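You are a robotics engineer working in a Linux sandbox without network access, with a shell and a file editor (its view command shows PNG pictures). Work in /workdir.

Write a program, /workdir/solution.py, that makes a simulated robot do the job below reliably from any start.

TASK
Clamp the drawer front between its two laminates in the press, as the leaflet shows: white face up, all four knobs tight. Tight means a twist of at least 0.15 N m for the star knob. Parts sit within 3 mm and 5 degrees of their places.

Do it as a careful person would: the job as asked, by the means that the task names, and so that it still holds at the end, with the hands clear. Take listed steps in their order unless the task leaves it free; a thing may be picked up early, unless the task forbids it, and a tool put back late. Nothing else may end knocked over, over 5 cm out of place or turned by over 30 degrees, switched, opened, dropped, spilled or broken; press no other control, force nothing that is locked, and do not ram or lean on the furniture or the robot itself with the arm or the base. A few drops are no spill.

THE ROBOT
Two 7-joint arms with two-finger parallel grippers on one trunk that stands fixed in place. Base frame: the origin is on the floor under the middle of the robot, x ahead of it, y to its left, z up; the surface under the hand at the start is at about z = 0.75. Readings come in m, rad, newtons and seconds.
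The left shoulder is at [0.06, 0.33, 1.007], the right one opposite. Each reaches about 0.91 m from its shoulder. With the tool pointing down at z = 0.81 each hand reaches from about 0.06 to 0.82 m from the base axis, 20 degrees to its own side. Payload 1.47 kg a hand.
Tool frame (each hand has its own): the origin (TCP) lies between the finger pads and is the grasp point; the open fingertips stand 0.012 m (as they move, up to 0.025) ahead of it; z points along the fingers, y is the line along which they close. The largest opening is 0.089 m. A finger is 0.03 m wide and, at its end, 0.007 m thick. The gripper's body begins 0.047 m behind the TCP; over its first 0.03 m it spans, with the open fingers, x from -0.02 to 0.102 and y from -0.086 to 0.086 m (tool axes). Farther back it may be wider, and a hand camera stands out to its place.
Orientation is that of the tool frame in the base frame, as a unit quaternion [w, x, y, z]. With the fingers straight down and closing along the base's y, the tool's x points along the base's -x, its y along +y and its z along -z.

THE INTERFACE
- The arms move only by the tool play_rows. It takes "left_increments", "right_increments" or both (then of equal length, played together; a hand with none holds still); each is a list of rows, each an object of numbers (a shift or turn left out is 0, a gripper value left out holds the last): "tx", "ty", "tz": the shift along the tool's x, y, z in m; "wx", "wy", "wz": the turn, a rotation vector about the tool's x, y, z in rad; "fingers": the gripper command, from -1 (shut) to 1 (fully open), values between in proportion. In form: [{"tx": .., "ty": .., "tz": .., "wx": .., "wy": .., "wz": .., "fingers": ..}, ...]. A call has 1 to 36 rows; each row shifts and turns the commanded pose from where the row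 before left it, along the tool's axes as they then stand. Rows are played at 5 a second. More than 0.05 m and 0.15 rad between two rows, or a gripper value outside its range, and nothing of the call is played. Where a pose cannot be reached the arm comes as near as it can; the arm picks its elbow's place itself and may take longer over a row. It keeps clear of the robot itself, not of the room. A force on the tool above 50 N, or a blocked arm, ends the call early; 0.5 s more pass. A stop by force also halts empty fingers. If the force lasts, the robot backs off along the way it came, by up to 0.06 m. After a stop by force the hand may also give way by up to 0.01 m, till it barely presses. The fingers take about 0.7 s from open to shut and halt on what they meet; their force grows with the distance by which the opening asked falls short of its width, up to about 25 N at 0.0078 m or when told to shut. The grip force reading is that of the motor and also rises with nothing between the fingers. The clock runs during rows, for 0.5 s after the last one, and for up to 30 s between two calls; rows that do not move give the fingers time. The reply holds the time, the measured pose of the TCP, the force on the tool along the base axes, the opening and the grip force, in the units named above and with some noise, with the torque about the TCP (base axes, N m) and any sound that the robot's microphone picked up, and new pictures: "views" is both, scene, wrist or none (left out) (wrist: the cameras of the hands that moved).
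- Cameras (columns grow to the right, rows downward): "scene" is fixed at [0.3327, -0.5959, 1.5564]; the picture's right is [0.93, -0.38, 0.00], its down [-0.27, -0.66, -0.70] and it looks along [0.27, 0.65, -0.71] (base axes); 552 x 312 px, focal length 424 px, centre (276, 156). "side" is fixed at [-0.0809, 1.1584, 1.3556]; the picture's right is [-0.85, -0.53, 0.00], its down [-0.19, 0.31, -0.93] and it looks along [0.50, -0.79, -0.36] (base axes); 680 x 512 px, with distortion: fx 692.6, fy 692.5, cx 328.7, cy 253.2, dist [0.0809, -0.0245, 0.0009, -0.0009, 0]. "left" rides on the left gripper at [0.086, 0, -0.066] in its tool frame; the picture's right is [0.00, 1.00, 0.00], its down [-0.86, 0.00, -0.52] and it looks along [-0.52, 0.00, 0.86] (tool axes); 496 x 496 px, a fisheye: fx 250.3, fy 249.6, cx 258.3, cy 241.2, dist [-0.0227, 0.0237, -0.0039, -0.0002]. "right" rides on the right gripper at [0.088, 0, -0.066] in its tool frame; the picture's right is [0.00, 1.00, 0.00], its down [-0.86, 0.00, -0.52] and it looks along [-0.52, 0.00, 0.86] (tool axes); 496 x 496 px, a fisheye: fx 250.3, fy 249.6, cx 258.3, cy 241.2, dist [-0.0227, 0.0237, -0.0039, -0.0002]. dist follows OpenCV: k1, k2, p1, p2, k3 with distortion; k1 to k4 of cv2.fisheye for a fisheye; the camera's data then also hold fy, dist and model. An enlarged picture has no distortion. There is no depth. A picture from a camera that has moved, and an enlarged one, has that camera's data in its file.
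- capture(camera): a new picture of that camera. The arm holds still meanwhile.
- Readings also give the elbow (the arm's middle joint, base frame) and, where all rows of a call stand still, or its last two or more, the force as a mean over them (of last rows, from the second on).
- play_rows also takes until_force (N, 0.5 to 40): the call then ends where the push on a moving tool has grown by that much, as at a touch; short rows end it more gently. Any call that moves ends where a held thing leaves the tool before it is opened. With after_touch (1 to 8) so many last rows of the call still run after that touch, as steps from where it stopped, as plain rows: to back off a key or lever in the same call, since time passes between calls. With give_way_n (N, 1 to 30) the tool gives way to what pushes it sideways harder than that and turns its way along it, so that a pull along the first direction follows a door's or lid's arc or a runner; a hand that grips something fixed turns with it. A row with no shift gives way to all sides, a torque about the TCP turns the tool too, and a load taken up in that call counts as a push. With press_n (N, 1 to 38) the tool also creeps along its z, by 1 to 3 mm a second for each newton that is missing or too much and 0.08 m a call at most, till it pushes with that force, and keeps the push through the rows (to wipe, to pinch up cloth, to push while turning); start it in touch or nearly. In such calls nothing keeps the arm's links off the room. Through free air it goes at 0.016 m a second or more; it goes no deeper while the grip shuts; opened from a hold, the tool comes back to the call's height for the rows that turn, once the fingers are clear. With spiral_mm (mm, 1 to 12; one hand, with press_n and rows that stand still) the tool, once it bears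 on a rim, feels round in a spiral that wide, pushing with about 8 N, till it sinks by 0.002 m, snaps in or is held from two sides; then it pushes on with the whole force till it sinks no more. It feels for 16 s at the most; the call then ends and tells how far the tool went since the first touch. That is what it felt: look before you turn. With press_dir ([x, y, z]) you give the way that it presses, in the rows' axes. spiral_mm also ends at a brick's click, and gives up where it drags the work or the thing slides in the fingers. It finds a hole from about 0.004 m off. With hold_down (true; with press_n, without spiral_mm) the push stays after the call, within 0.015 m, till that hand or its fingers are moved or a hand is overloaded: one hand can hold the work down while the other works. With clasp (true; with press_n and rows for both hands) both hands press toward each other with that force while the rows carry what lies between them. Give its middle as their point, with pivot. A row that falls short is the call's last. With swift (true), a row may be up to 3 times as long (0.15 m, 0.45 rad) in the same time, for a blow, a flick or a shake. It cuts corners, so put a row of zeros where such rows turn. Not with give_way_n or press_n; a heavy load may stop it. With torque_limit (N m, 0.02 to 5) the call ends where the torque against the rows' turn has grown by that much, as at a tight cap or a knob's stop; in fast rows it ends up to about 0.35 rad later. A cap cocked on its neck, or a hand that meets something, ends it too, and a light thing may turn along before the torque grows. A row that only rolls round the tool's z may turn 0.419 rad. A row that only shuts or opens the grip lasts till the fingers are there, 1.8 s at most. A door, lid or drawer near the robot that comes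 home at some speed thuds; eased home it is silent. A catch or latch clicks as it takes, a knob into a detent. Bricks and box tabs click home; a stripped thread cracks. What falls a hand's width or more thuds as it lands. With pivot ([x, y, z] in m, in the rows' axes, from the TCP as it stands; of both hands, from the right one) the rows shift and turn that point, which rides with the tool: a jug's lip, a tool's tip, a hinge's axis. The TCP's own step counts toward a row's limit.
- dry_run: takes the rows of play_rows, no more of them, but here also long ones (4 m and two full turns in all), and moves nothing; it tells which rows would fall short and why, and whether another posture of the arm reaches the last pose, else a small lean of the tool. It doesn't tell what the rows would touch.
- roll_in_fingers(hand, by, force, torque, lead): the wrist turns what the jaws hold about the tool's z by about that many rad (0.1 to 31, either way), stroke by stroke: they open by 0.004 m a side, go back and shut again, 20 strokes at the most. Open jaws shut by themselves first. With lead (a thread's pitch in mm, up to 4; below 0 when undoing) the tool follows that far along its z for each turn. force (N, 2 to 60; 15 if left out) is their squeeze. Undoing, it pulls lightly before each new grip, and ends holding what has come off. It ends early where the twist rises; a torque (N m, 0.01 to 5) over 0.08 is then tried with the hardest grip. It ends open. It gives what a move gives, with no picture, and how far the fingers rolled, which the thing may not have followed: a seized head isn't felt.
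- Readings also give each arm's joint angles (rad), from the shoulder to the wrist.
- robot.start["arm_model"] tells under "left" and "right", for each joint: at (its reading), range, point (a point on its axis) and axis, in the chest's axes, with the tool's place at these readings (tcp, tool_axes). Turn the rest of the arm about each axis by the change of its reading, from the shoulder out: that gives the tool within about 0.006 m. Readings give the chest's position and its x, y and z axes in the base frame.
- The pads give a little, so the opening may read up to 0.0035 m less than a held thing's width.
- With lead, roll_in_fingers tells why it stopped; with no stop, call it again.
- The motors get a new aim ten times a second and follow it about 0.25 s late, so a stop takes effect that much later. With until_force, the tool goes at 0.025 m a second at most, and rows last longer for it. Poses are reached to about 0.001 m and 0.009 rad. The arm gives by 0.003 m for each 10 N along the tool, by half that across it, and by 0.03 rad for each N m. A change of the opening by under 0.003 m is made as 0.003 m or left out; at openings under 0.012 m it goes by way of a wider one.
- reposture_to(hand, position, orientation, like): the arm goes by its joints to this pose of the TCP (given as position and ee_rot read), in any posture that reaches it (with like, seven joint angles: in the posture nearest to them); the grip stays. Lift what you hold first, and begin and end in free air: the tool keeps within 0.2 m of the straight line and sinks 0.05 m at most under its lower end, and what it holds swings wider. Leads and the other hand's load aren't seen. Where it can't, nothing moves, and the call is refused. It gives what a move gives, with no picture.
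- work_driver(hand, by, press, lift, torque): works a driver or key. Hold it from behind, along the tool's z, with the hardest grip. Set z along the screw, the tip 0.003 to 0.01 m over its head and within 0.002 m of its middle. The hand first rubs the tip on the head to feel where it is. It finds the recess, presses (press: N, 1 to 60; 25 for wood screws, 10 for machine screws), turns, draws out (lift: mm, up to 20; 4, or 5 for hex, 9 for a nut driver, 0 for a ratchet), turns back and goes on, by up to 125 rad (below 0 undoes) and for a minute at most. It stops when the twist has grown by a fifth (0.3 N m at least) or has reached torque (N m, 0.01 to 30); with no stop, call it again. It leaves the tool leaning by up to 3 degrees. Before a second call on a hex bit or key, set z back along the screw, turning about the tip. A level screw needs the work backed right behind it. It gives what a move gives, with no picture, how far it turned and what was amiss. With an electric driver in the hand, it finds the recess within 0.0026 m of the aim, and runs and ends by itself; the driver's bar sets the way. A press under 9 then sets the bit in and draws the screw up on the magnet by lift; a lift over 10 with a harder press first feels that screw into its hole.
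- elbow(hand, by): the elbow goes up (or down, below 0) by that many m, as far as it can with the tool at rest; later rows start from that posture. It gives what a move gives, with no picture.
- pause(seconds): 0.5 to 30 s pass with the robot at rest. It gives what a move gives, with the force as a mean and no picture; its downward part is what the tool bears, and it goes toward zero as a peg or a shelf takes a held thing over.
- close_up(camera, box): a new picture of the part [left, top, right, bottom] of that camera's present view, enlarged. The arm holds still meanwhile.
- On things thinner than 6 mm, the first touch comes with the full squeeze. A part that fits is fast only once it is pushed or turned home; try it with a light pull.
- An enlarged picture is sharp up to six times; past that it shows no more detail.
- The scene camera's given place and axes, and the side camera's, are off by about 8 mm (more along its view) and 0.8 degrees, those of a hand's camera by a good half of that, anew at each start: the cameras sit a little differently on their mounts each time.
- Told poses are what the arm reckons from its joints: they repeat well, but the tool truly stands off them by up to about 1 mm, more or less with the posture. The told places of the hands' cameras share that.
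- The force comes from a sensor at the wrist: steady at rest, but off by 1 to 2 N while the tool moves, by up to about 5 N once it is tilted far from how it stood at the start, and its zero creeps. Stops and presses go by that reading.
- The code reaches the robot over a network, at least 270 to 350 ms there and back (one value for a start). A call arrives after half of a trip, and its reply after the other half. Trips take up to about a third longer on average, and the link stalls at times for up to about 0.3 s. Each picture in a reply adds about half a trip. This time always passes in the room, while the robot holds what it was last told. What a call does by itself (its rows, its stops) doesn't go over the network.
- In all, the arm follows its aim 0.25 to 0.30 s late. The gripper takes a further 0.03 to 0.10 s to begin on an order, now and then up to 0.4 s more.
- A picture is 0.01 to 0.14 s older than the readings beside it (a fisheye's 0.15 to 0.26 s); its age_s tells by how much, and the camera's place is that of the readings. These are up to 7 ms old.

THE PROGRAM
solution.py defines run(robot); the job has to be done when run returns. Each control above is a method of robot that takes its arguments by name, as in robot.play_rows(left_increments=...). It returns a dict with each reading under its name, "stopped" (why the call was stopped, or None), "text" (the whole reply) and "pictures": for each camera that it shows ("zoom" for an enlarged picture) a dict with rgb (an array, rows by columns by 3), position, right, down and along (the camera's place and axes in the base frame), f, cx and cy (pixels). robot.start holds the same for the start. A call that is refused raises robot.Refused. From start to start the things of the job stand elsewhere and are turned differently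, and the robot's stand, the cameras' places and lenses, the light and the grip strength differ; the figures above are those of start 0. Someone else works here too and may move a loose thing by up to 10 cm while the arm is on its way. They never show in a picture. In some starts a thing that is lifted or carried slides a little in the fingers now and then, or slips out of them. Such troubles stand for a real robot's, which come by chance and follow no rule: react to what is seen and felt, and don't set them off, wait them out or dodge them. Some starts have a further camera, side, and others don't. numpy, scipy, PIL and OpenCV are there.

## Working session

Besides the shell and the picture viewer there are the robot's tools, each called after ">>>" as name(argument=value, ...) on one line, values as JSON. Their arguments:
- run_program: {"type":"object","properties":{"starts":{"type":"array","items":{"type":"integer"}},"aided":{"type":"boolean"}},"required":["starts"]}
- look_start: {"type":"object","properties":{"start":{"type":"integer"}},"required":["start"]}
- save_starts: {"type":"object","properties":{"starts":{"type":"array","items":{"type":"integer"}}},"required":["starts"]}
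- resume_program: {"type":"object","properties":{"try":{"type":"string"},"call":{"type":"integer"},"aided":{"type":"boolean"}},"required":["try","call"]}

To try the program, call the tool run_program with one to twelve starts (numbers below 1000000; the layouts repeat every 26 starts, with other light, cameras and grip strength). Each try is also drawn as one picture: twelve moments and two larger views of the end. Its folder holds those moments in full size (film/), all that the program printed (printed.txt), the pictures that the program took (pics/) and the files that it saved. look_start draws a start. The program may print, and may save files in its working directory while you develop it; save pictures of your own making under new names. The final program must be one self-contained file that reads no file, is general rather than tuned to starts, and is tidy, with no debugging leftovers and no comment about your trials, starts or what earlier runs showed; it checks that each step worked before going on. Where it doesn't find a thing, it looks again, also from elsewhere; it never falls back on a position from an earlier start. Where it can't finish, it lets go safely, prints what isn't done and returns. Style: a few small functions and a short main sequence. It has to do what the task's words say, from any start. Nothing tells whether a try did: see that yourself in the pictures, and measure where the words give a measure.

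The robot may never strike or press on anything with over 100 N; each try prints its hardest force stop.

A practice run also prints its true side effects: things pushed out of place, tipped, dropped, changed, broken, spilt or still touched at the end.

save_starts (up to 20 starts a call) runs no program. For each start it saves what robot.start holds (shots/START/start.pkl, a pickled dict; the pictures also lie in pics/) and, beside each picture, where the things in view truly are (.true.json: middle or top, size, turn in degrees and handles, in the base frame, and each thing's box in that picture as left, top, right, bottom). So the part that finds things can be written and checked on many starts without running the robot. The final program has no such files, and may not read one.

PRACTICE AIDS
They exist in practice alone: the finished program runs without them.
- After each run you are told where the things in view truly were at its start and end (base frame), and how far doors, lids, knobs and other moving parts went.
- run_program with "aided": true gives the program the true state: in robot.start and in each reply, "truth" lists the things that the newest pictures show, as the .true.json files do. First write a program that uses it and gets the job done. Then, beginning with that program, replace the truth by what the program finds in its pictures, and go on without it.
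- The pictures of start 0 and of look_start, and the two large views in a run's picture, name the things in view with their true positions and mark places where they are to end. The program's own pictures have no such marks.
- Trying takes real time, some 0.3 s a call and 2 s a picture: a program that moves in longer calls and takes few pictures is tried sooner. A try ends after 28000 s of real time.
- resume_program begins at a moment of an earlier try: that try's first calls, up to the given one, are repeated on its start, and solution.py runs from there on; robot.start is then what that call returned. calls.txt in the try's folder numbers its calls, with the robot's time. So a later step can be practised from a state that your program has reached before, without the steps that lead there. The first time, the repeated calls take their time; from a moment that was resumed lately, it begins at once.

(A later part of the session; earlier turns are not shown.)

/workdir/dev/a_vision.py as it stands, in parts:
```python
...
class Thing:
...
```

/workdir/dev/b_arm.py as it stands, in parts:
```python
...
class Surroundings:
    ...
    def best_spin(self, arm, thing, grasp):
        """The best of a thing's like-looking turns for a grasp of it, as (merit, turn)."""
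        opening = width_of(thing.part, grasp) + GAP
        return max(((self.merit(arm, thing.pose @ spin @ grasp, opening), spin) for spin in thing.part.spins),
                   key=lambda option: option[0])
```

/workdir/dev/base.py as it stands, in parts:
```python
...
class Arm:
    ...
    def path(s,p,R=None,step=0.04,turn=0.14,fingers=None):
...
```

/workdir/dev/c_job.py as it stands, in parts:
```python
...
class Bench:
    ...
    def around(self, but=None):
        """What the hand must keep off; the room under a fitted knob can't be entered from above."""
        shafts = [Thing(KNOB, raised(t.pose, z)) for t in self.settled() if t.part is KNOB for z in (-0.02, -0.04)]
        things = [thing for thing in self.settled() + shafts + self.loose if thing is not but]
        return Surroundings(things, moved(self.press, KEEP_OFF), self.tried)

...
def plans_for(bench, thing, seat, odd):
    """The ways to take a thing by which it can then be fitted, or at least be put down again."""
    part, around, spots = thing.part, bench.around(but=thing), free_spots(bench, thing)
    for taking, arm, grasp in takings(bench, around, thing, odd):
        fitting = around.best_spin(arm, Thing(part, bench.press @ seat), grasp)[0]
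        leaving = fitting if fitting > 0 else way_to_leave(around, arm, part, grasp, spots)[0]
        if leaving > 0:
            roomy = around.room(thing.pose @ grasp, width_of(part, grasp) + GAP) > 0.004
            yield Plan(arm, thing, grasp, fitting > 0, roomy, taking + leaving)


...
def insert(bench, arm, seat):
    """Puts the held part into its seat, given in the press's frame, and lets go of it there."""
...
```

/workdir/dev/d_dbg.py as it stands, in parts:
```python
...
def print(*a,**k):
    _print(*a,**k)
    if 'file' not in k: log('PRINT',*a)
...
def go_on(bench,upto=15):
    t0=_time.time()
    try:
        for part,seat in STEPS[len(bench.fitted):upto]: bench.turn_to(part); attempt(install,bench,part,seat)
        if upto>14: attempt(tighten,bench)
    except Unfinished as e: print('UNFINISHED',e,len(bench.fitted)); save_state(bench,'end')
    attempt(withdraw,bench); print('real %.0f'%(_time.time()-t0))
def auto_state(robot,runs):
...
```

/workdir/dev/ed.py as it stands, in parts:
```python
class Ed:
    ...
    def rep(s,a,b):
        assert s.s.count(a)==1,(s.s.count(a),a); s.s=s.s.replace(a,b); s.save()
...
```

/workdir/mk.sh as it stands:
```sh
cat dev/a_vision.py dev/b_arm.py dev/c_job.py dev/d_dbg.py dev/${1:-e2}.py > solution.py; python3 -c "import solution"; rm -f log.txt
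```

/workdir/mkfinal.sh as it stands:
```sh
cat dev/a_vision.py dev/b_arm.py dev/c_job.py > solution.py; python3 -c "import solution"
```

```bash
cd /workdir && cat dev/d_dbg.py; cat dev/r5.py; cat dev/ed.py; cat dev/cs.py; ls runs/040_start152 runs/040_start162
```

```text
# ---- DEBUG
import pickle as _pk, time as _time, sys as _sys
np.set_printoptions(precision=4,suppress=True,linewidth=200)
_n=[0]
def ps(T): return '(%.4f %.4f %.4f y%.1f p%.1f r%.1f)'%(*T[:3,3],*Rotation.from_matrix(T[:3,:3]).as_euler('ZYX',degrees=True))
TRUTH=[None]; BENCH=[None]; CAP=[6000]
def spy(robot):
    cu=robot.close_up
    t0=_time.time()
    def f(**k):
        if _time.time()-t0>CAP[0]: raise Unfinished('development time cap')
        r=cu(**k); TRUTH[0]=r.get('truth'); return r
    robot.close_up=f
def things(tr): return tr.get('things',tr) if isinstance(tr,dict) else (tr or [])
KEY={BROWN:'brown',FRONT:'plywood',WHITE:'white',BLOCK:'red',BAR:'clamping',SPACER:'spacer',KNOB:'star'}
def vs_truth(t):
    c=[x for x in things(TRUTH[0]) if KEY[t.part] in x['name']]
    if not c: return ''
    x=min(c,key=lambda x:norm(x['centre']-t.middle()))
    return 'TRUE d%s yaw %s tilt %s'%(((t.middle()-x['centre'])*1e3).round().astype(int).tolist(),x['yaw'],x['tilt'])
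def caller(n=3): return _sys._getframe(n).f_code.co_name
_look=Arm.look
def _look2(self,points,margin):
    v=_look(self,points,margin); _n[0]+=1; v.n=_n[0]
    f=_sys._getframe(1); f=f.f_back if f.f_code.co_name=='look_round' else f
    f=f.f_back if f.f_code.co_name=='views_round' else f
    b=BENCH[0]
    _pk.dump(dict(rgb=cv2.imencode('.png',(v.image**2).round().astype(np.uint8))[1],told=v.told,mount=self.mount,tool=v.tool,opening=v.opening,focal=v.focal,centre=v.centre,side=self.side,by=f.f_code.co_name,points=np.mean(points,0),t=self.reply['t'],truth=TRUTH[0],press=b.press,fitted=[(t.part.name,t.pose) for t in b.fitted]),open('v%03d.pkl'%v.n,'wb'))
    return v
Arm.look=_look2
def wrap(owner,name,after):
    f=getattr(owner,name) if owner else globals()[name]
    def g(*a,**k):
        r=f(*a,**k); after(r,*a,**k); return r
    setattr(owner,name,g) if owner else globals().__setitem__(name,g)
wrap(Bench,'__init__',lambda r,s,robot:(BENCH.__setitem__(0,s),spy(robot)))
wrap(None,'calibrate',lambda r,s:log('cal',len(s),untwist(r[0])*1000,ps(r[1])))
wrap(None,'colour_cast',lambda r,*a:log('cast',r))
_LOG=open('log.txt','w')
def log(*a): print(*a,file=_LOG,flush=True)
_print=print
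def print(*a,**k):
    _print(*a,**k)
    if 'file' not in k: log('PRINT',*a)
def now(): return 't%.0f'%max(x.reply['t'] for x in BENCH[0].arms)
def mm(T): return str((untwist(T)*[1e3,1e3,1e3,57.3,57.3,57.3]).round(1))
def _a(r,views,part,start,*a,**k):
    c=caller()
    if c in('look_again','verified','sight_press','confirm'): log('   fit',c,'v%d'%views[0].n,part.name,'%.2f'%r.score,mm(inv(start)@r.pose),ps(r.pose),vs_truth(r) if part in KEY else '')
wrap(None,'fit',_a)
def _a(r,view,part,centre,*a,**k):
    if caller()=='look_again': log('   det look_again','v%d'%view.n,part.name,['%.2f'%t.score+ps(t.pose)[:28]+vs_truth(t) for t in r[:2]])
wrap(None,'detect',_a)
def _a(r,b,parts,p):
    if len(parts)==1: log('   search',caller(),now(),'v%d'%_n[0],parts[0].name,p.round(3),['%.2f'%t.score+ps(t.pose)+vs_truth(t) for t in r[:5]])
wrap(None,'glance',_a); wrap(None,'scrutinize',_a)
_ih=in_hand
def in_hand(arm):
    e=arm.load.pose; r=_ih(arm); log('   in_hand v%d'%_n[0],r.part.name,'%.2f'%r.score,mm(inv(e)@arm.load.pose),vs_truth(r)); return r
def _a(r,b,ts,seat):
    part=ts[0].part
    if r is None: log('NO PLAN',part.name,[ps(t.pose) for t in b.at_hand(part)]); return
    log('PLAN',now(),part.name,seat[:3,3],r.arm.side,ps(r.thing.pose),'tool',ps(r.thing.pose@r.grasp),'direct',r.direct,r.roomy,moved(inv(r.grasp),[0,0,part.height/2]).round(3))
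wrap(None,'choose',_a)
wrap(Arm,'lower',lambda r,s,g,*a:log('   lower',caller(),'left %.1f'%(r*1e3),'xy',((s.tool-g)[:2,3]*1e3).round(1),s.reply[s.side+'_force'],s.opening,(s.reply['stopped'] or '')[:60]))
wrap(Arm,'settle',lambda r,s,g:log('   settle',mm(inv(g)@s.tool),'swing %.2f spare %.3f'%(s.swing(g),s.spare(g)),s.reply[s.side+'_joint angles']))
wrap(Arm,'feel_in',lambda r,s:log('   SPIRAL',s.reply['stopped'],[l for l in s.reply['text'].split('\n') if 'since' in l]))
def _a(r,s,reply):
    ex={k:v for k,v in reply.items() if not any(k.endswith(e) for e in ('position','ee_rot','force','torque','width','angles','elbow','axes','z of')) and not k.startswith('stopped') and k not in('t','text','pictures','truth','stopped','arm_model')}
    if ex or (reply['stopped'] and 'as much as' not in reply['stopped'] and 'torque grew' not in reply['stopped']): log('   !! t%.0f'%reply['t'],s.side,ps(s.tool),s.opening,str(ex)[:300],reply['stopped'])
wrap(Arm,'note',_a)
wrap(None,'turn_knob',lambda r,b,k,*a:log('TURN',k.pose[:3,3],a,r,now()))
wrap(None,'prove_twist',lambda r,a,t,i:log('   twist %.2f at %.2f'%(a.reply[a.side+'_ft_torque'][2]-i,SWEEP-a.swing(a.tool))))
wrap(None,'slide',lambda r,b,t,a,tool,sh:log('SLIDE',now(),ps(t.pose),ps(tool),sh))
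wrap(None,'set_down',lambda r,b,a:log('SETDOWN',now(),ps(a.tool)))
wrap(None,'install',lambda r,b,part,seat:(log('FITTED',len(b.fitted),part.name,now()),save_state(b,'s%d'%len(b.fitted))))
wrap(None,'survey',lambda r,b:([log('KNOWN',t.part.name,ps(t.pose),'%.2f'%t.score) for t in sorted(b.loose,key=lambda t:t.part.name)],save_state(b,'s0')))
wrap(Arm,'unfold',lambda r,s,*a:log('   unfold',s.side,a,s.reply[s.side+'_joint angles']))
def save_state(bench,name):
    L=lambda ts:[(t.part.name,t.pose,t.score) for t in ts]
    _pk.dump(dict(press=bench.press,loose=L(bench.loose),fitted=L(bench.fitted),trail=bench.trail,lost={p.name:n for p,n in bench.lost.items()},arms=[(a.lens,a.seat,a.mount,a.parked) for a in bench.arms],cast=[a.cast for a in bench.arms],t=max(a.reply['t'] for a in bench.arms)),open(name+'.pkl','wb'))
def load_state(robot,path):
    d=_pk.load(open('/workdir/runs/'+path+'.pkl','rb')); P={p.name:p for p in LEVELS}
    robot.start['pictures']={'left':d['arms'][0][0],'right':d['arms'][1][0]}
    b=Bench(robot); b.press=d['press']; b.loose,b.fitted=[[Thing(P[n],p,s) for n,p,s in d[k] if n in P] for k in('loose','fitted')]
    for a,x in zip(b.arms,d['arms']): a.lens,a.seat,a.mount,a.parked=x
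    for a,x in zip(b.arms,d.get('cast',[])): a.cast=x
    b.lost={p:d.get('lost',{}).get(p.name,0) for p in LEVELS}
    return b
def inject(robot,budget,rng,rows=lambda rng:int(rng.integers(1,24)) if rng.random()<0.85 else int(rng.integers(24,42))):
    """Opens the jaws at a random row of a carry (development only)."""
    play=robot.play_rows; st=dict(k=None)
    def f(**k):
        side='left' if 'left_increments' in k else 'right'; R=k[side+'_increments']; arm=BENCH[0].arms[side=='right']
        if not(arm.load and arm.holds() and budget.get(arm.load.part,0)>0) or 'fingers' in R[0] or 'spiral_mm' in k or 'torque_limit' in k:
            st['k']=None; return play(**k)
        if st['k'] is None: st['k']=rows(rng); st['n']=st['k']
        if st['k']>=len(R): st['k']-=len(R); return play(**k)
        i=st['k']; R=[dict(r) for r in R[:i+3]]; R[i].update(fingers(arm.width()+0.012)); budget[arm.load.part]-=1; st['k']=None
        play(**{**k,side+'_increments':R}); r=dict(play(**{side+'_increments':[fingers(arm.width()-0.009)]}))
        tr=[(np.array(x['centre'])-BENCH[0].press[:3,3]).round(3).tolist()+[x['yaw'],x['tilt']] for c in (side,'scene') for x in things(robot.capture(camera=c).get('truth')) if KEY[arm.load.part] in x['name']]
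        log('INJECT',arm.load.part.name,'row',st['n'],(np.array(r[side+'_position'])-BENCH[0].press[:3,3]).round(3),'->',tr[:4 if arm.load.part.round else 2 if arm.load.part is BAR else 1])
        r['stopped']='injected drop'; return r
    robot.play_rows=f
def prepare(robot):
    bench=Bench(robot); get_ready(bench); find_press(bench)
    for arm in bench.arms[::-1]: calibrate_arm(bench,arm)
    survey(bench); return bench
def go_on(bench,upto=15):
    t0=_time.time()
    try:
        for part,seat in STEPS[len(bench.fitted):upto]: bench.turn_to(part); attempt(install,bench,part,seat)
        if upto>14: attempt(tighten,bench)
    except Unfinished as e: print('UNFINISHED',e,len(bench.fitted)); save_state(bench,'end')
    attempt(withdraw,bench); print('real %.0f'%(_time.time()-t0))
def auto_state(robot,runs):
    import glob
    t=robot.start['t']
    for r in runs:
        r,_,n=r.partition(':')
        if any(abs(float(l.split()[1])-t)<0.06 and n in('',l.split()[0]) for l in open('/workdir/runs/%s/calls.txt'%r) if l[:1].isdigit()):
            c=[(_pk.load(open(f,'rb'))['t'],f) for f in glob.glob('/workdir/runs/%s/[se]*.pkl'%r)]
            f=max(x for x in c if x[0]<=t+0.1)[1]; log('STATE',f)
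            b=load_state(robot,f[len('/workdir/runs/'):-4])
            for a in b.arms: a.parked=a.tool[2,3]>1.03 and abs(a.tool[1,3])>0.48
            return b
from cs import *
b=bench_of('040_start162/s3'); t=b.at_hand(BLOCK)[0]; t0=time.time()
for p in plans_for(b,t,STEPS[3][1],True): print(p.arm.side,ps(p.grasp),ps(inv(b.press)@t.pose@p.grasp),p.direct,p.roomy,p.merit,width_of(BLOCK,p.grasp))
print(time.time()-t0)
run='040_start152'; b=rebuild(run); b.fitted=[Thing(p,s) for p,s in STEPS[:2]]
b.loose=[Thing(BLOCK,frame(.605,.005,RISERS)),Thing(BAR,frame(.605,-.067,BOARD)),Thing(BAR,frame(.58,-.185,BOARD,1.29))]+[Thing(KNOB,frame(x,y,BOARD)) for x,y in((.725,.27),(.72,.185),(.725,.13),(.725,.06))]
vs=[cview(run,n,b.arms[0]) for n in (183,185,187)]
t=fit(vs,WHITE,frame(.599,.165,.822,np.pi/2,0,-0.18),ADRIFT,0.004,b.settled()); print(t.score,ps(inv(b.press)@t.pose),t.middle())
b.loose.append(t); b.trail=t.middle(); save_state(b,f'runs/{run}/s2.pkl',400)
print(best_plan(b,t,STEPS[2][1]))
a,tool,sh=best_slide(b,t); print(a.side,ps(inv(b.press)@tool),sh)
class Ed:
    def __init__(s,f): s.f='/workdir/dev/'+f; s.s=open(s.f).read()
    def rep(s,a,b):
        assert s.s.count(a)==1,(s.s.count(a),a); s.s=s.s.replace(a,b); s.save()
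    def between(s,a,b,new):
        i=s.s.index(a); j=s.s.index(b,i) if b else len(s.s); s.s=s.s[:i]+new+s.s[j:]; s.save()
    def save(s): open(s.f,'w').write(s.s)
# rebuild a state from a clean run
from pl import *
import json,glob,time
START=pickle.load(open('shots/0/start.pkl','rb'))
def pic(run,name):
    d=json.load(open(f'runs/{run}/pics/{name}.json')); d['rgb']=cv2.imread(f'runs/{run}/pics/{name}.png')[...,::-1].copy(); return d
def numbers(run): return sorted(int(f.split('/')[-1].split('_')[0]) for f in glob.glob(f'runs/{run}/pics/*zoom.png'))
def cview(run,n,arm,opening=0.089):
    d=pic(run,'%03d_zoom'%n); v=View(d,arm.mount,arm.cast,np.eye(4),opening); v.tool=v.told@inv(arm.seat); return v
def rebuild(run):
    f=f'runs/{run}/cal.pkl'; s=int(run.split('start')[1])
    st=pickle.load(open(f'shots/{s}/start.pkl','rb')); b=Bench(types.SimpleNamespace(start=st))
    if os.path.exists(f):
        b.press,b.arms[0].mount,b.arms[1].mount=pickle.load(open(f,'rb')); return b
    ns=numbers(run); p=np.array([0.6,0.12,BOARD]); b.press=spot_press(cview(run,ns[0],b.arms[0]),p,0.14)
    for arm,k in ((b.arms[1],ns[1:7]),(b.arms[0],ns[7:13])):
        vs=[cview(run,n,arm) for n in k]; S=[(v,spot_press(v,b.press[:3,3],0.04)) for v in vs]
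        arm.mount,b.press=calibrate([x for x in S if x[1] is not None]); print(arm.side,sum(x[1] is not None for x in S),untwist(arm.mount)*1e3,ps(b.press))
    pickle.dump((b.press,b.arms[0].mount,b.arms[1].mount),open(f,'wb')); return b
def save_state(bench,path,t):
    L=lambda ts:[(t.part.name,t.pose,t.score) for t in ts]
    pickle.dump(dict(press=bench.press,loose=L(bench.loose),fitted=L(bench.fitted),trail=bench.trail,lost={},arms=[(a.lens,a.seat,a.mount,a.parked) for a in bench.arms],t=t),open(path,'wb'))
if __name__=='__main__':
    for r in sys.argv[1:]: rebuild(r)
from mont import mont
def draw(view,things,scale=1.0,label='',others=()):
    im=cv2.resize((view.image**2).clip(0,255).astype(np.uint8)[...,::-1],None,fx=scale,fy=scale,interpolation=cv2.INTER_CUBIC).copy()
    for t in things:
        P,_=t.part.edges(moved(inv(t.pose),view.eye)); P=moved(t.pose,P); s=view.shows(P,[o for o in others if o is not t])
        for u,k in zip(view.pixels(P),s):
            cv2.circle(im,tuple(np.round(((u+.5)*scale-.5)*4).clip(-9999,9999).astype(int).tolist()),3,(0,255,255) if k else (255,128,0),-1,cv2.LINE_AA,2)
    return im
runs/040_start152:
cal.pkl
calls.txt
film
film.png
pics
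printed.txt
s2.pkl
solution.py

runs/040_start162:
cal.pkl
calls.txt
film
film.png
pics
printed.txt
s3.pkl
solution.py
```

```bash
cd /workdir && cp -r dev dev_bak6 && python3 - <<'E'
import sys; sys.path.insert(0,'dev')
from ed import Ed
e=Ed('c_job.py')
e.rep('''        fitting = around.best_spin(arm, Thing(part, bench.press @ seat), grasp)[0]
''','''        by_sides = abs(grasp[2, 1]) < 0.1
        fitting = around.best_spin(arm, Thing(part, bench.press @ seat), grasp)[0] if by_sides else -1.0
''')
E
cat > dev/e10.py <<'E'
def run(robot):
    CAP[0]=1300
    b=auto_state(robot,['040_start152:183','040_start162:234'])
    if b is None: return print('replay out of step')
    go_on(b,len(b.fitted)+1)
E
sh mk.sh e10; OMP_NUM_THREADS=1 python3 dev/r5.py; sed -n 230,238p runs/040_start162/calls.txt | cut -c1-200; sed -n 180,187p runs/040_start152/calls.txt | cut -c1-200; nproc
```

```text
left (-0.0791 0.0052 0.0253 y0.1 p-0.3 r162.2) (-0.0682 -0.1285 0.0426 y0.0 p0.0 r-153.7) False True 20.078608815218956 0.058821764679410964
left (-0.0841 0.0050 0.0246 y5.5 p-16.6 r161.4) (-0.0733 -0.1282 0.0419 y-7.8 p-15.4 r-152.6) False False 19.015453154470983 0.05882176467941096
left (-0.0887 0.0043 0.0224 y12.0 p-32.8 r158.7) (-0.0779 -0.1272 0.0399 y-16.8 p-30.4 r-149.1) False True 14.496836569363605 0.058821764679410964
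left (-0.0791 0.0040 0.0215 y0.1 p-0.3 r162.2) (-0.0683 -0.1267 0.0390 y0.0 p0.0 r-153.7) False False 19.098860672712863 0.058821764679410964
left (-0.0829 0.0038 0.0209 y5.5 p-16.6 r161.4) (-0.0721 -0.1265 0.0385 y-7.8 p-15.4 r-152.6) False False 12.32425810734609 0.05882176467941096
right (-0.0791 0.0000 0.0308 y0.0 p-0.4 r180.0) (-0.0683 -0.1361 0.0429 y-0.1 p0.0 r-135.9) True False 3.762420743817416 0.056
right (-0.0791 0.0052 0.0253 y0.1 p-0.3 r162.2) (-0.0682 -0.1285 0.0426 y0.0 p0.0 r-153.7) False True 19.052800237411013 0.058821764679410964
right (-0.0841 0.0050 0.0246 y5.5 p-16.6 r161.4) (-0.0733 -0.1282 0.0419 y-7.8 p-15.4 r-152.6) False False 12.592394250133989 0.05882176467941096
right (-0.0887 0.0043 0.0224 y12.0 p-32.8 r158.7) (-0.0779 -0.1272 0.0399 y-16.8 p-30.4 r-149.1) False True 14.476427575189536 0.058821764679410964
right (0.0789 0.0040 0.0215 y0.1 p-0.3 r162.2) (0.0897 -0.1263 0.0383 y0.0 p0.0 r-153.7) False False 12.972064143676715 0.058821764679410964
right (-0.0829 0.0038 0.0209 y5.5 p-16.6 r161.4) (-0.0721 -0.1265 0.0385 y-7.8 p-15.4 r-152.6) False False 12.315586017111336 0.05882176467941096
1.658271074295044
0.906282044031263 (0.0047 -0.0001 0.0545 y90.1 p-0.1 r-11.3) [0.5993 0.1649 0.8232]
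None
left (0.0044 -0.0001 0.0805 y-29.9 p0.0 r180.0) [-0.0087  0.0002 -0.    ]
230 623.9 s close_up
231 628.1 s play_rows
232 628.4 s close_up
233 632.3 s play_rows
234 632.6 s close_up
235 639.5 s play_rows
236 646.3 s play_rows
237 647.9 s play_rows
238 649.3 s play_rows
180 516.9 s play_rows
181 517.3 s close_up
182 521.4 s play_rows
183 521.8 s close_up
184 524.5 s play_rows
185 529.6 s play_rows
186 531.4 s play_rows
187 532.9 s play_rows
2
```

>>> resume_program(try="040_start152", call=183, aided=true)

```text
start 152: the program ran to its end; ended at 657 s after 45 calls; force stops 0; side effects: none; picture: runs/042_start152/film.png
truly, at the start (base frame, m): brown backing laminate middle [0.605, 0.325, 0.779], turned 0.0 degrees; plywood drawer front middle [0.605, 0.411, 0.785], turned 0.0 degrees; white face laminate middle [0.605, 0.497, 0.779], turned 0.0 degrees; red pressing block middle [0.605, 0.005, 0.787], turned 0.0 degrees; clamping bar middle [0.605, -0.067, 0.777], turned 0.0 degrees; clamping bar middle [0.58, -0.185, 0.777], turned 74.0 degrees; steel spacer middle [0.431, -0.199, 0.755], turned 121.0 degrees; steel spacer middle [0.804, -0.075, 0.773], turned 138.0 degrees; steel spacer middle [0.725, -0.154, 0.773], turned -85.0 degrees; steel spacer middle [0.784, -0.147, 0.773], turned -164.0 degrees; star knob middle [0.725, 0.27, 0.779], turned -90.0 degrees; star knob middle [0.72, 0.185, 0.779], turned -162.0 degrees; star knob middle [0.725, 0.13, 0.779], turned -90.0 degrees; star knob middle [0.725, 0.06, 0.779], turned -90.0 degrees; laminate press middle [0.595, 0.165, 0.823], turned -90.0 degrees; laminate chip middle [0.39, -0.115, 0.751], turned -30.0 degrees
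truly, at the end (base frame, m): brown backing laminate middle [0.595, 0.166, 0.801], turned -90.0 degrees; plywood drawer front middle [0.595, 0.165, 0.809], turned -90.0 degrees; white face laminate middle [0.595, 0.166, 0.817], turned -90.0 degrees; red pressing block middle [0.605, 0.005, 0.787], turned 0.0 degrees; clamping bar middle [0.605, -0.067, 0.777], turned 0.0 degrees; clamping bar middle [0.58, -0.185, 0.777], turned 74.0 degrees; steel spacer middle [0.431, -0.199, 0.755], turned 121.0 degrees; steel spacer middle [0.804, -0.075, 0.773], turned 138.0 degrees; steel spacer middle [0.725, -0.154, 0.773], turned -85.0 degrees; steel spacer middle [0.784, -0.147, 0.773], turned -164.0 degrees; star knob middle [0.725, 0.27, 0.779], turned -90.0 degrees; star knob middle [0.72, 0.185, 0.779], turned -162.0 degrees; star knob middle [0.725, 0.13, 0.779], turned -90.0 degrees; star knob middle [0.725, 0.06, 0.779], turned -90.0 degrees; used sanding disc middle [0.535, 0.655, 0.851], turned -90.0 degrees; grinder pad middle [0.535, 0.655, 0.844], turned to 0.0 degrees (shut 0.0, open 360.0)
truly, parts that move: grinder pad turns from 0 (shut) to 360 (open) degrees: 0 at the start, 0 to 0 on the way, 0 at the end
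real 209
```

>>> resume_program(try="040_start162", call=234, aided=true)

```text
start 162: the program ran to its end; ended at 800 s after 66 calls; force stops 0; side effects: none; picture: runs/043_start162/film.png
truly, at the start (base frame, m): brown backing laminate middle [0.605, 0.275, 0.779], turned 0.0 degrees; plywood drawer front middle [0.605, 0.361, 0.785], turned 0.0 degrees; white face laminate middle [0.605, 0.447, 0.779], turned 0.0 degrees; red pressing block middle [0.605, -0.045, 0.787], turned 0.0 degrees; clamping bar middle [0.605, -0.117, 0.777], turned 0.0 degrees; clamping bar middle [0.605, -0.171, 0.777], turned 0.0 degrees; steel spacer middle [0.54, -0.27, 0.755], turned -36.0 degrees; steel spacer middle [0.739, -0.273, 0.76], turned -9.0 degrees; steel spacer middle [0.68, -0.23, 0.773], turned 111.0 degrees; steel spacer middle [0.788, -0.225, 0.773], turned -13.0 degrees; star knob middle [0.725, 0.22, 0.779], turned -90.0 degrees; star knob middle [0.725, 0.15, 0.779], turned -90.0 degrees; star knob middle [0.725, 0.08, 0.779], turned -90.0 degrees; star knob middle [0.714, 0.023, 0.779], turned 2.0 degrees; laminate press middle [0.595, 0.115, 0.823], turned -90.0 degrees; press kit board middle [0.72, 0.115, 0.764], turned -90.0 degrees
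truly, at the end (base frame, m): brown backing laminate middle [0.595, 0.115, 0.801], turned -90.0 degrees; plywood drawer front middle [0.595, 0.115, 0.809], turned -90.0 degrees; white face laminate middle [0.595, 0.116, 0.817], turned -90.0 degrees; red pressing block middle [0.596, 0.115, 0.827], turned -90.0 degrees; clamping bar middle [0.605, -0.117, 0.777], turned 0.0 degrees; clamping bar middle [0.605, -0.171, 0.777], turned 0.0 degrees; steel spacer middle [0.54, -0.27, 0.755], turned -36.0 degrees; steel spacer middle [0.739, -0.273, 0.76], turned -9.0 degrees; steel spacer middle [0.68, -0.23, 0.773], turned 111.0 degrees; steel spacer middle [0.788, -0.225, 0.773], turned -13.0 degrees; star knob middle [0.725, 0.22, 0.779], turned -90.0 degrees; star knob middle [0.725, 0.15, 0.779], turned -90.0 degrees; star knob middle [0.725, 0.08, 0.779], turned -90.0 degrees; star knob middle [0.714, 0.023, 0.779], turned 2.0 degrees; used sanding disc middle [0.535, 0.605, 0.851], turned -90.0 degrees; grinder pad middle [0.535, 0.605, 0.844], turned to 0.0 degrees (shut 0.0, open 360.0)
truly, parts that move: grinder pad turns from 0 (shut) to 360 (open) degrees: 0 at the start, 0 to 0 on the way, 0 at the end
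Trying again: the fingers didn't get the red block.
real 289
```

```bash
cd /workdir; cut -c1-260 runs/042_start152/log.txt; echo; cut -c1-260 runs/043_start162/log.txt
```

```text
STATE /workdir/runs/040_start152/s2.pkl
   !! t522 left (0.5766 0.1908 0.9629 y132.2 p0.1 r179.8) 0.0888 {'2.40 times; it has an f, cx and cy of its own': ''} None
   !! t522 right (0.3799 -0.5010 1.0385 y-17.1 p-0.4 r-179.7) 0.0888 {'2.40 times; it has an f, cx and cy of its own': ''} None
NO PLAN white laminate ['(0.5994 0.1649 0.8225 y90.0 p-0.1 r-11.3)']
   settle [-0.1  0.2 -0.1  0.1  0.1  0.2] swing -0.23 spare 0.141 [0.079, 0.429, 0.25, 1.796, -0.129, 0.93, -0.143]
   lower slide left 9.8 xy [ 0.2 -0.1] [0.1, -0.5, 1.3] 0.0 stopped in row 7 (left hand): the force on the tool changed 
SLIDE t538 (0.5994 0.1649 0.8225 y90.0 p-0.1 r-11.3) (0.5991 0.1649 0.8485 y-30.0 p0.0 r180.0) [-0.0087  0.0002 -0.    ]
   fit verified v1 white laminate 0.64 [ 1.1 -0.3  0.5 -2.8 -0.  -0.2] (0.5950 0.1661 0.8170 y89.7 p-0.0 r-2.8) TRUE d[-4, 0, -4] yaw -90.0 tilt 11
   search hunt t558 v4 white laminate [0.591 0.165 0.823] []
   unfold left (np.float64(-0.30217531121637137), np.float64(0.0008182969541175034)) [0.155, 0.11, 0.157, 1.73, -0.021, 1.306, 0.016]
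   unfold left (np.float64(-0.2394809463182533), np.float64(1.6381239320559997)) [0.105, 0.108, 0.143, 1.731, -0.016, 1.304, 1.649]
   search hunt t579 v7 white laminate [0.591 0.165 0.823] ['0.88(0.5995 0.1657 0.8219 y-90.0 p0.1 r10.7)TRUE d[0, 0, 1] yaw -90.0 tilt 11', '0.39(0.6450 0.1509 0.8046 y89.4 p0.7 r48.9)TRUE d[47, -15, -17] yaw -90.0 tilt 11']
   fit verified v8 white laminate 0.92 [-0.2 -0.1  0.2  0.4 -0.1 -0. ] (0.5993 0.1659 0.8221 y-90.1 p0.0 r11.2) TRUE d[0, 0, 1] yaw -90.0 tilt 11
NO PLAN white laminate ['(0.5993 0.1659 0.8221 y-90.1 p0.0 r11.2)']
   settle [-0.   0.1  0.4  0.   0.  -0.2] swing 0.30 spare 0.142 [0.152, 0.424, 0.164, 1.796, -0.084, 0.929, 0.354]
   lower slide left 10.3 xy [-0. -0.] [0.2, 0.0, 1.1] 0.0 stopped in row 7 (left hand): the force on the tool changed 
SLIDE t637 (0.5993 0.1659 0.8221 y-90.1 p0.0 r11.2) (0.5990 0.1659 0.8480 y0.0 p0.0 r180.0) [-0.0086 -0.0017 -0.    ]
   fit verified v11 white laminate 0.92 [ 0.2  0.1  0.3 -0.  -0.4  0. ] (0.5946 0.1652 0.8168 y90.0 p-0.4 r-0.0) TRUE d[0, -1, 1] yaw -90.0 tilt 0
FITTED 3 white laminate t652
PRINT real 209

STATE /workdir/runs/040_start162/s3.pkl
   !! t633 left (0.5891 0.0247 0.9625 y117.3 p-0.1 r179.8) 0.0888 {'2.54 times; it has an f, cx and cy of its own': ''} None
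   !! t633 right (0.3795 -0.5001 1.0383 y-17.2 p-0.3 r-179.9) 0.0 {'2.54 times; it has an f, cx and cy of its own': ''} None
PLAN t633 red block [0.   0.   0.05] left (0.6059 0.0001 0.7884 y0.1 p0.3 r44.1) tool (0.5270 -0.0140 0.8106 y0.0 p0.0 r-153.7) direct False True [ 0.079 -0.     0.018]
   fit look_again v1 red block 0.81 [-0.  -0.3  0.3  0.   0.1  0.1] (0.6059 -0.0004 0.7884 y0.3 p0.3 r44.1) TRUE d[2, -2, 1] yaw 0.0 tilt 45
   settle [ 0.1  0.3 -0.2 -0.2  0.1 -0.1] swing 0.66 spare 0.045 [0.717, 0.813, 0.106, 1.215, -0.391, 1.468, 0.918]
   lower pick left -0.1 xy [ 0.5 -0.1] [0.3, -0.4, 1.0] 0.0719 
PRINT Trying again: the fingers didn't get the red block.
   fit verified v2 red block 0.38 [ 0.7 -0.6  0.8 -0.2  0.5 -0.2] (0.5959 0.1152 0.8188 y89.8 p0.5 r-0.2) TRUE d[-9, 120, 34] yaw 0.0 tilt 45
   search hunt t673 v5 red block [ 0.529 -0.013  0.818] []
   unfold left (np.float64(-0.6313613984684047), np.float64(0.0003888919953642933)) [0.335, 0.108, 0.314, 1.735, -0.035, 1.3, 0.023]
   unfold left (np.float64(-0.5722050449227948), np.float64(1.6412325384497546)) [0.318, 0.112, 0.271, 1.731, -0.031, 1.306, 1.667]
   search hunt t692 v8 red block [ 0.529 -0.013  0.818] ['0.80(0.6052 0.0014 0.7885 y0.0 p-0.1 r45.7)TRUE d[0, 0, 1] yaw 0.0 tilt 45']
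   fit verified v9 red block 0.85 [-0.3 -0.8 -0.3 -0.5  0.  -0.1] (0.6049 0.0011 0.7877 y-0.0 p0.0 r45.2) TRUE d[0, 0, 0] yaw 0.0 tilt 45
PLAN t734 red block [0.   0.   0.05] left (0.6049 0.0011 0.7877 y-0.0 p0.0 r45.2) tool (0.5208 -0.0127 0.8086 y-8.1 p-15.2 r-151.5) direct False False [ 0.075 -0.     0.041]
   fit look_again v12 red block 0.87 [ 0.   0.2 -0.2  0.   0.1  0.1] (0.6049 0.0014 0.7877 y0.0 p0.0 r45.2) TRUE d[0, 0, 0] yaw 0.0 tilt 45
   settle [-0.5 -0.3 -0.2 -0.  -0.  -0. ] swing 0.52 spare 0.105 [0.698, 0.641, 0.199, 1.571, -0.705, 1.215, 1.143]
   lower pick left 0.0 xy [0.1 0.1] [-0.1, -0.4, 0.7] 0.0719 
   settle [-0.  -0.   0.2 -0.1 -0.1 -0.3] swing 0.02 spare 0.310 [0.073, 0.101, -0.225, 2.424, 0.834, 0.499, -0.819]
   lower set_down left 7.2 xy [ 0.1 -0.5] [-0.1, 0.4, 1.7] 0.0587 stopped in row 11 (left hand): the force on the tool changed
SETDOWN t765 (0.5216 0.3824 0.8590 y5.0 p-16.2 r161.3)
PLAN t765 red block [0.   0.   0.05] left (0.6054 0.3605 0.7780 y-0.0 p0.0 r-0.0) tool (0.6054 0.3605 0.8038 y-0.0 p0.0 r180.0) direct True True [0.    0.    0.017]
   unfold left (np.float64(0.05582687367859726), np.float64(-0.05635343182080588)) [0.072, 0.108, -0.136, 1.73, 0.017, 1.307, -0.072]
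   det look_again v13 red block ['0.84(0.6075 0.3528 0.7780 y175.9TRUE d[1, 0, 0] yaw -4.0 tilt 0']
   settle [ 0.4 -0.2  0.1  0.5 -0.1  0.1] swing -0.11 spare 0.162 [0.059, 0.412, -0.108, 1.887, 0.045, 0.846, -0.141]
   lower pick left 0.6 xy [0.2 0.1] [0.4, -0.2, 1.2] 0.068 
   in_hand v14 red block 0.81 [-0.5 -0.2 -1.   0.6  0.4 -0.2] TRUE d[0, -1, 1] yaw -91.0 tilt 0
   fit sight_press v15 press without its bed 0.69 [-0.3  0.8 -0.   0.  -0.  -0. ] (0.5950 0.1153 0.7680 y-0.0 p-0.0 r0.0) 
   settle [-0.3 -0.8  0.3 -0.2  0.1  0. ] swing -1.19 spare 0.128 [0.182, 0.489, 0.229, 1.719, -0.113, 0.958, -1.117]
   lower seat_by_feel left 1.8 xy [ 0.3 -0.5] [0.4, 0.0, 2.8] 0.0561 
   fit confirm v16 red block 0.88 [-0.   0.3 -0.1  0.1  0.2 -0.1] (0.5956 0.1145 0.8179 y-90.1 p0.2 r0.1) TRUE d[0, -1, 0] yaw -90.0 tilt 0
FITTED 4 red block t795
PRINT real 289
```

View /workdir/runs/043_start162/film.png

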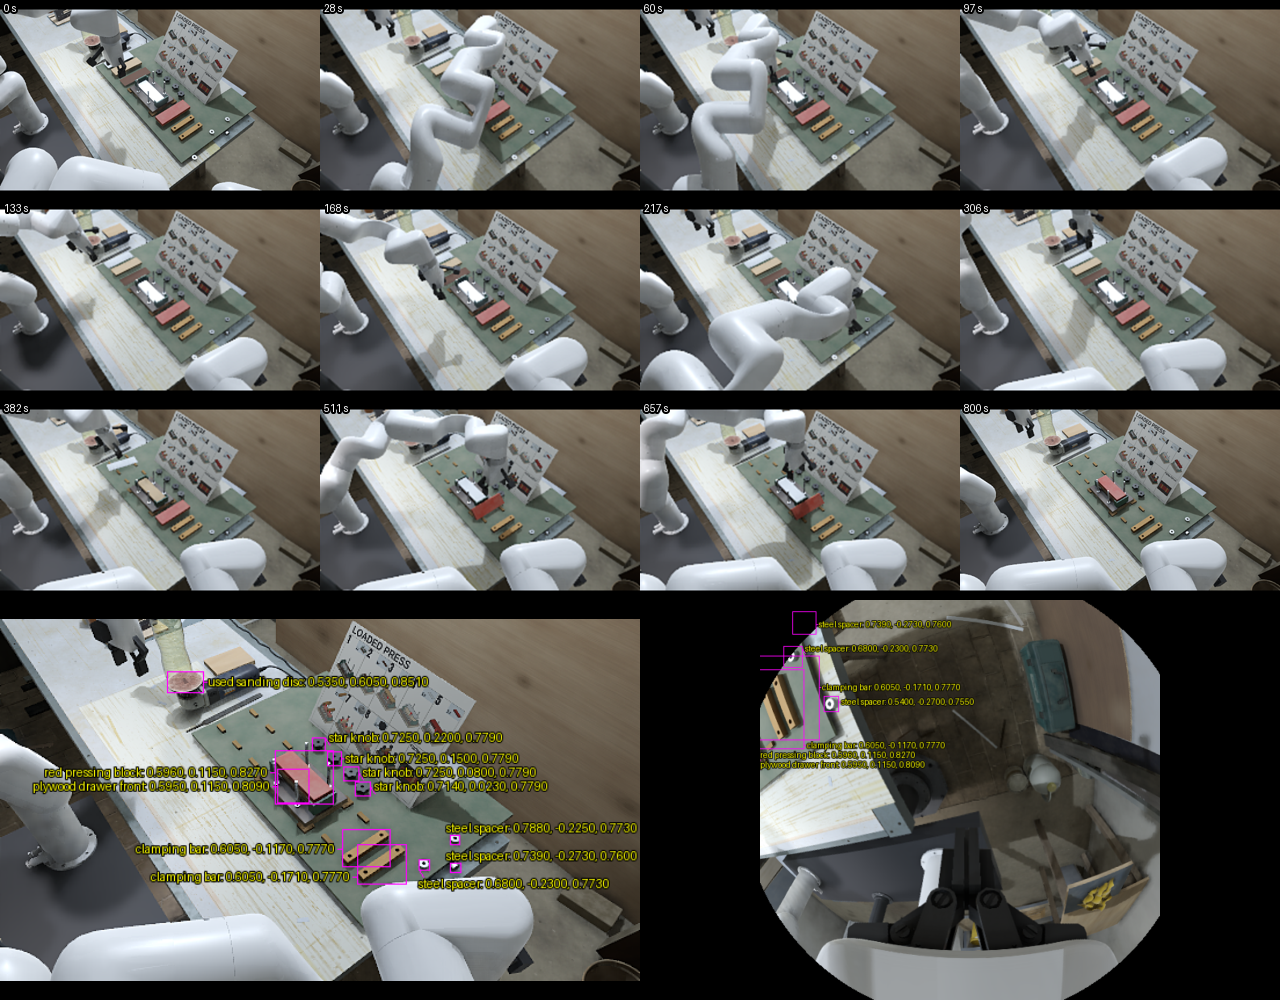

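```bash
cd /workdir && sh mkfinal.sh && cp solution.py final_044.py && python3 -m pyflakes solution.py 2>&1 | head; python3 - <<'E'
import ast,re
s=open('/workdir/solution.py').read()
t=ast.parse(s)
names=[]
for n in ast.walk(t):
    if isinstance(n,(ast.FunctionDef,ast.ClassDef)): names.append(n.name)
for n in t.body:
    if isinstance(n,ast.Assign):
        for x in ast.walk(n.targets[0]):
            if isinstance(x,ast.Name): names.append(x.id)
print([n for n in names if len(re.findall(r'\b'+n+r'\b',s))<2])
print(len(s.splitlines()), max(map(len,s.splitlines())), re.findall(r'open\(|pickle|truth|DEBUG|log\(',s))
E
```

```text
python3.13: No module named pyflakes
['run', '__post_init__']
1395 131 ['log(']
```

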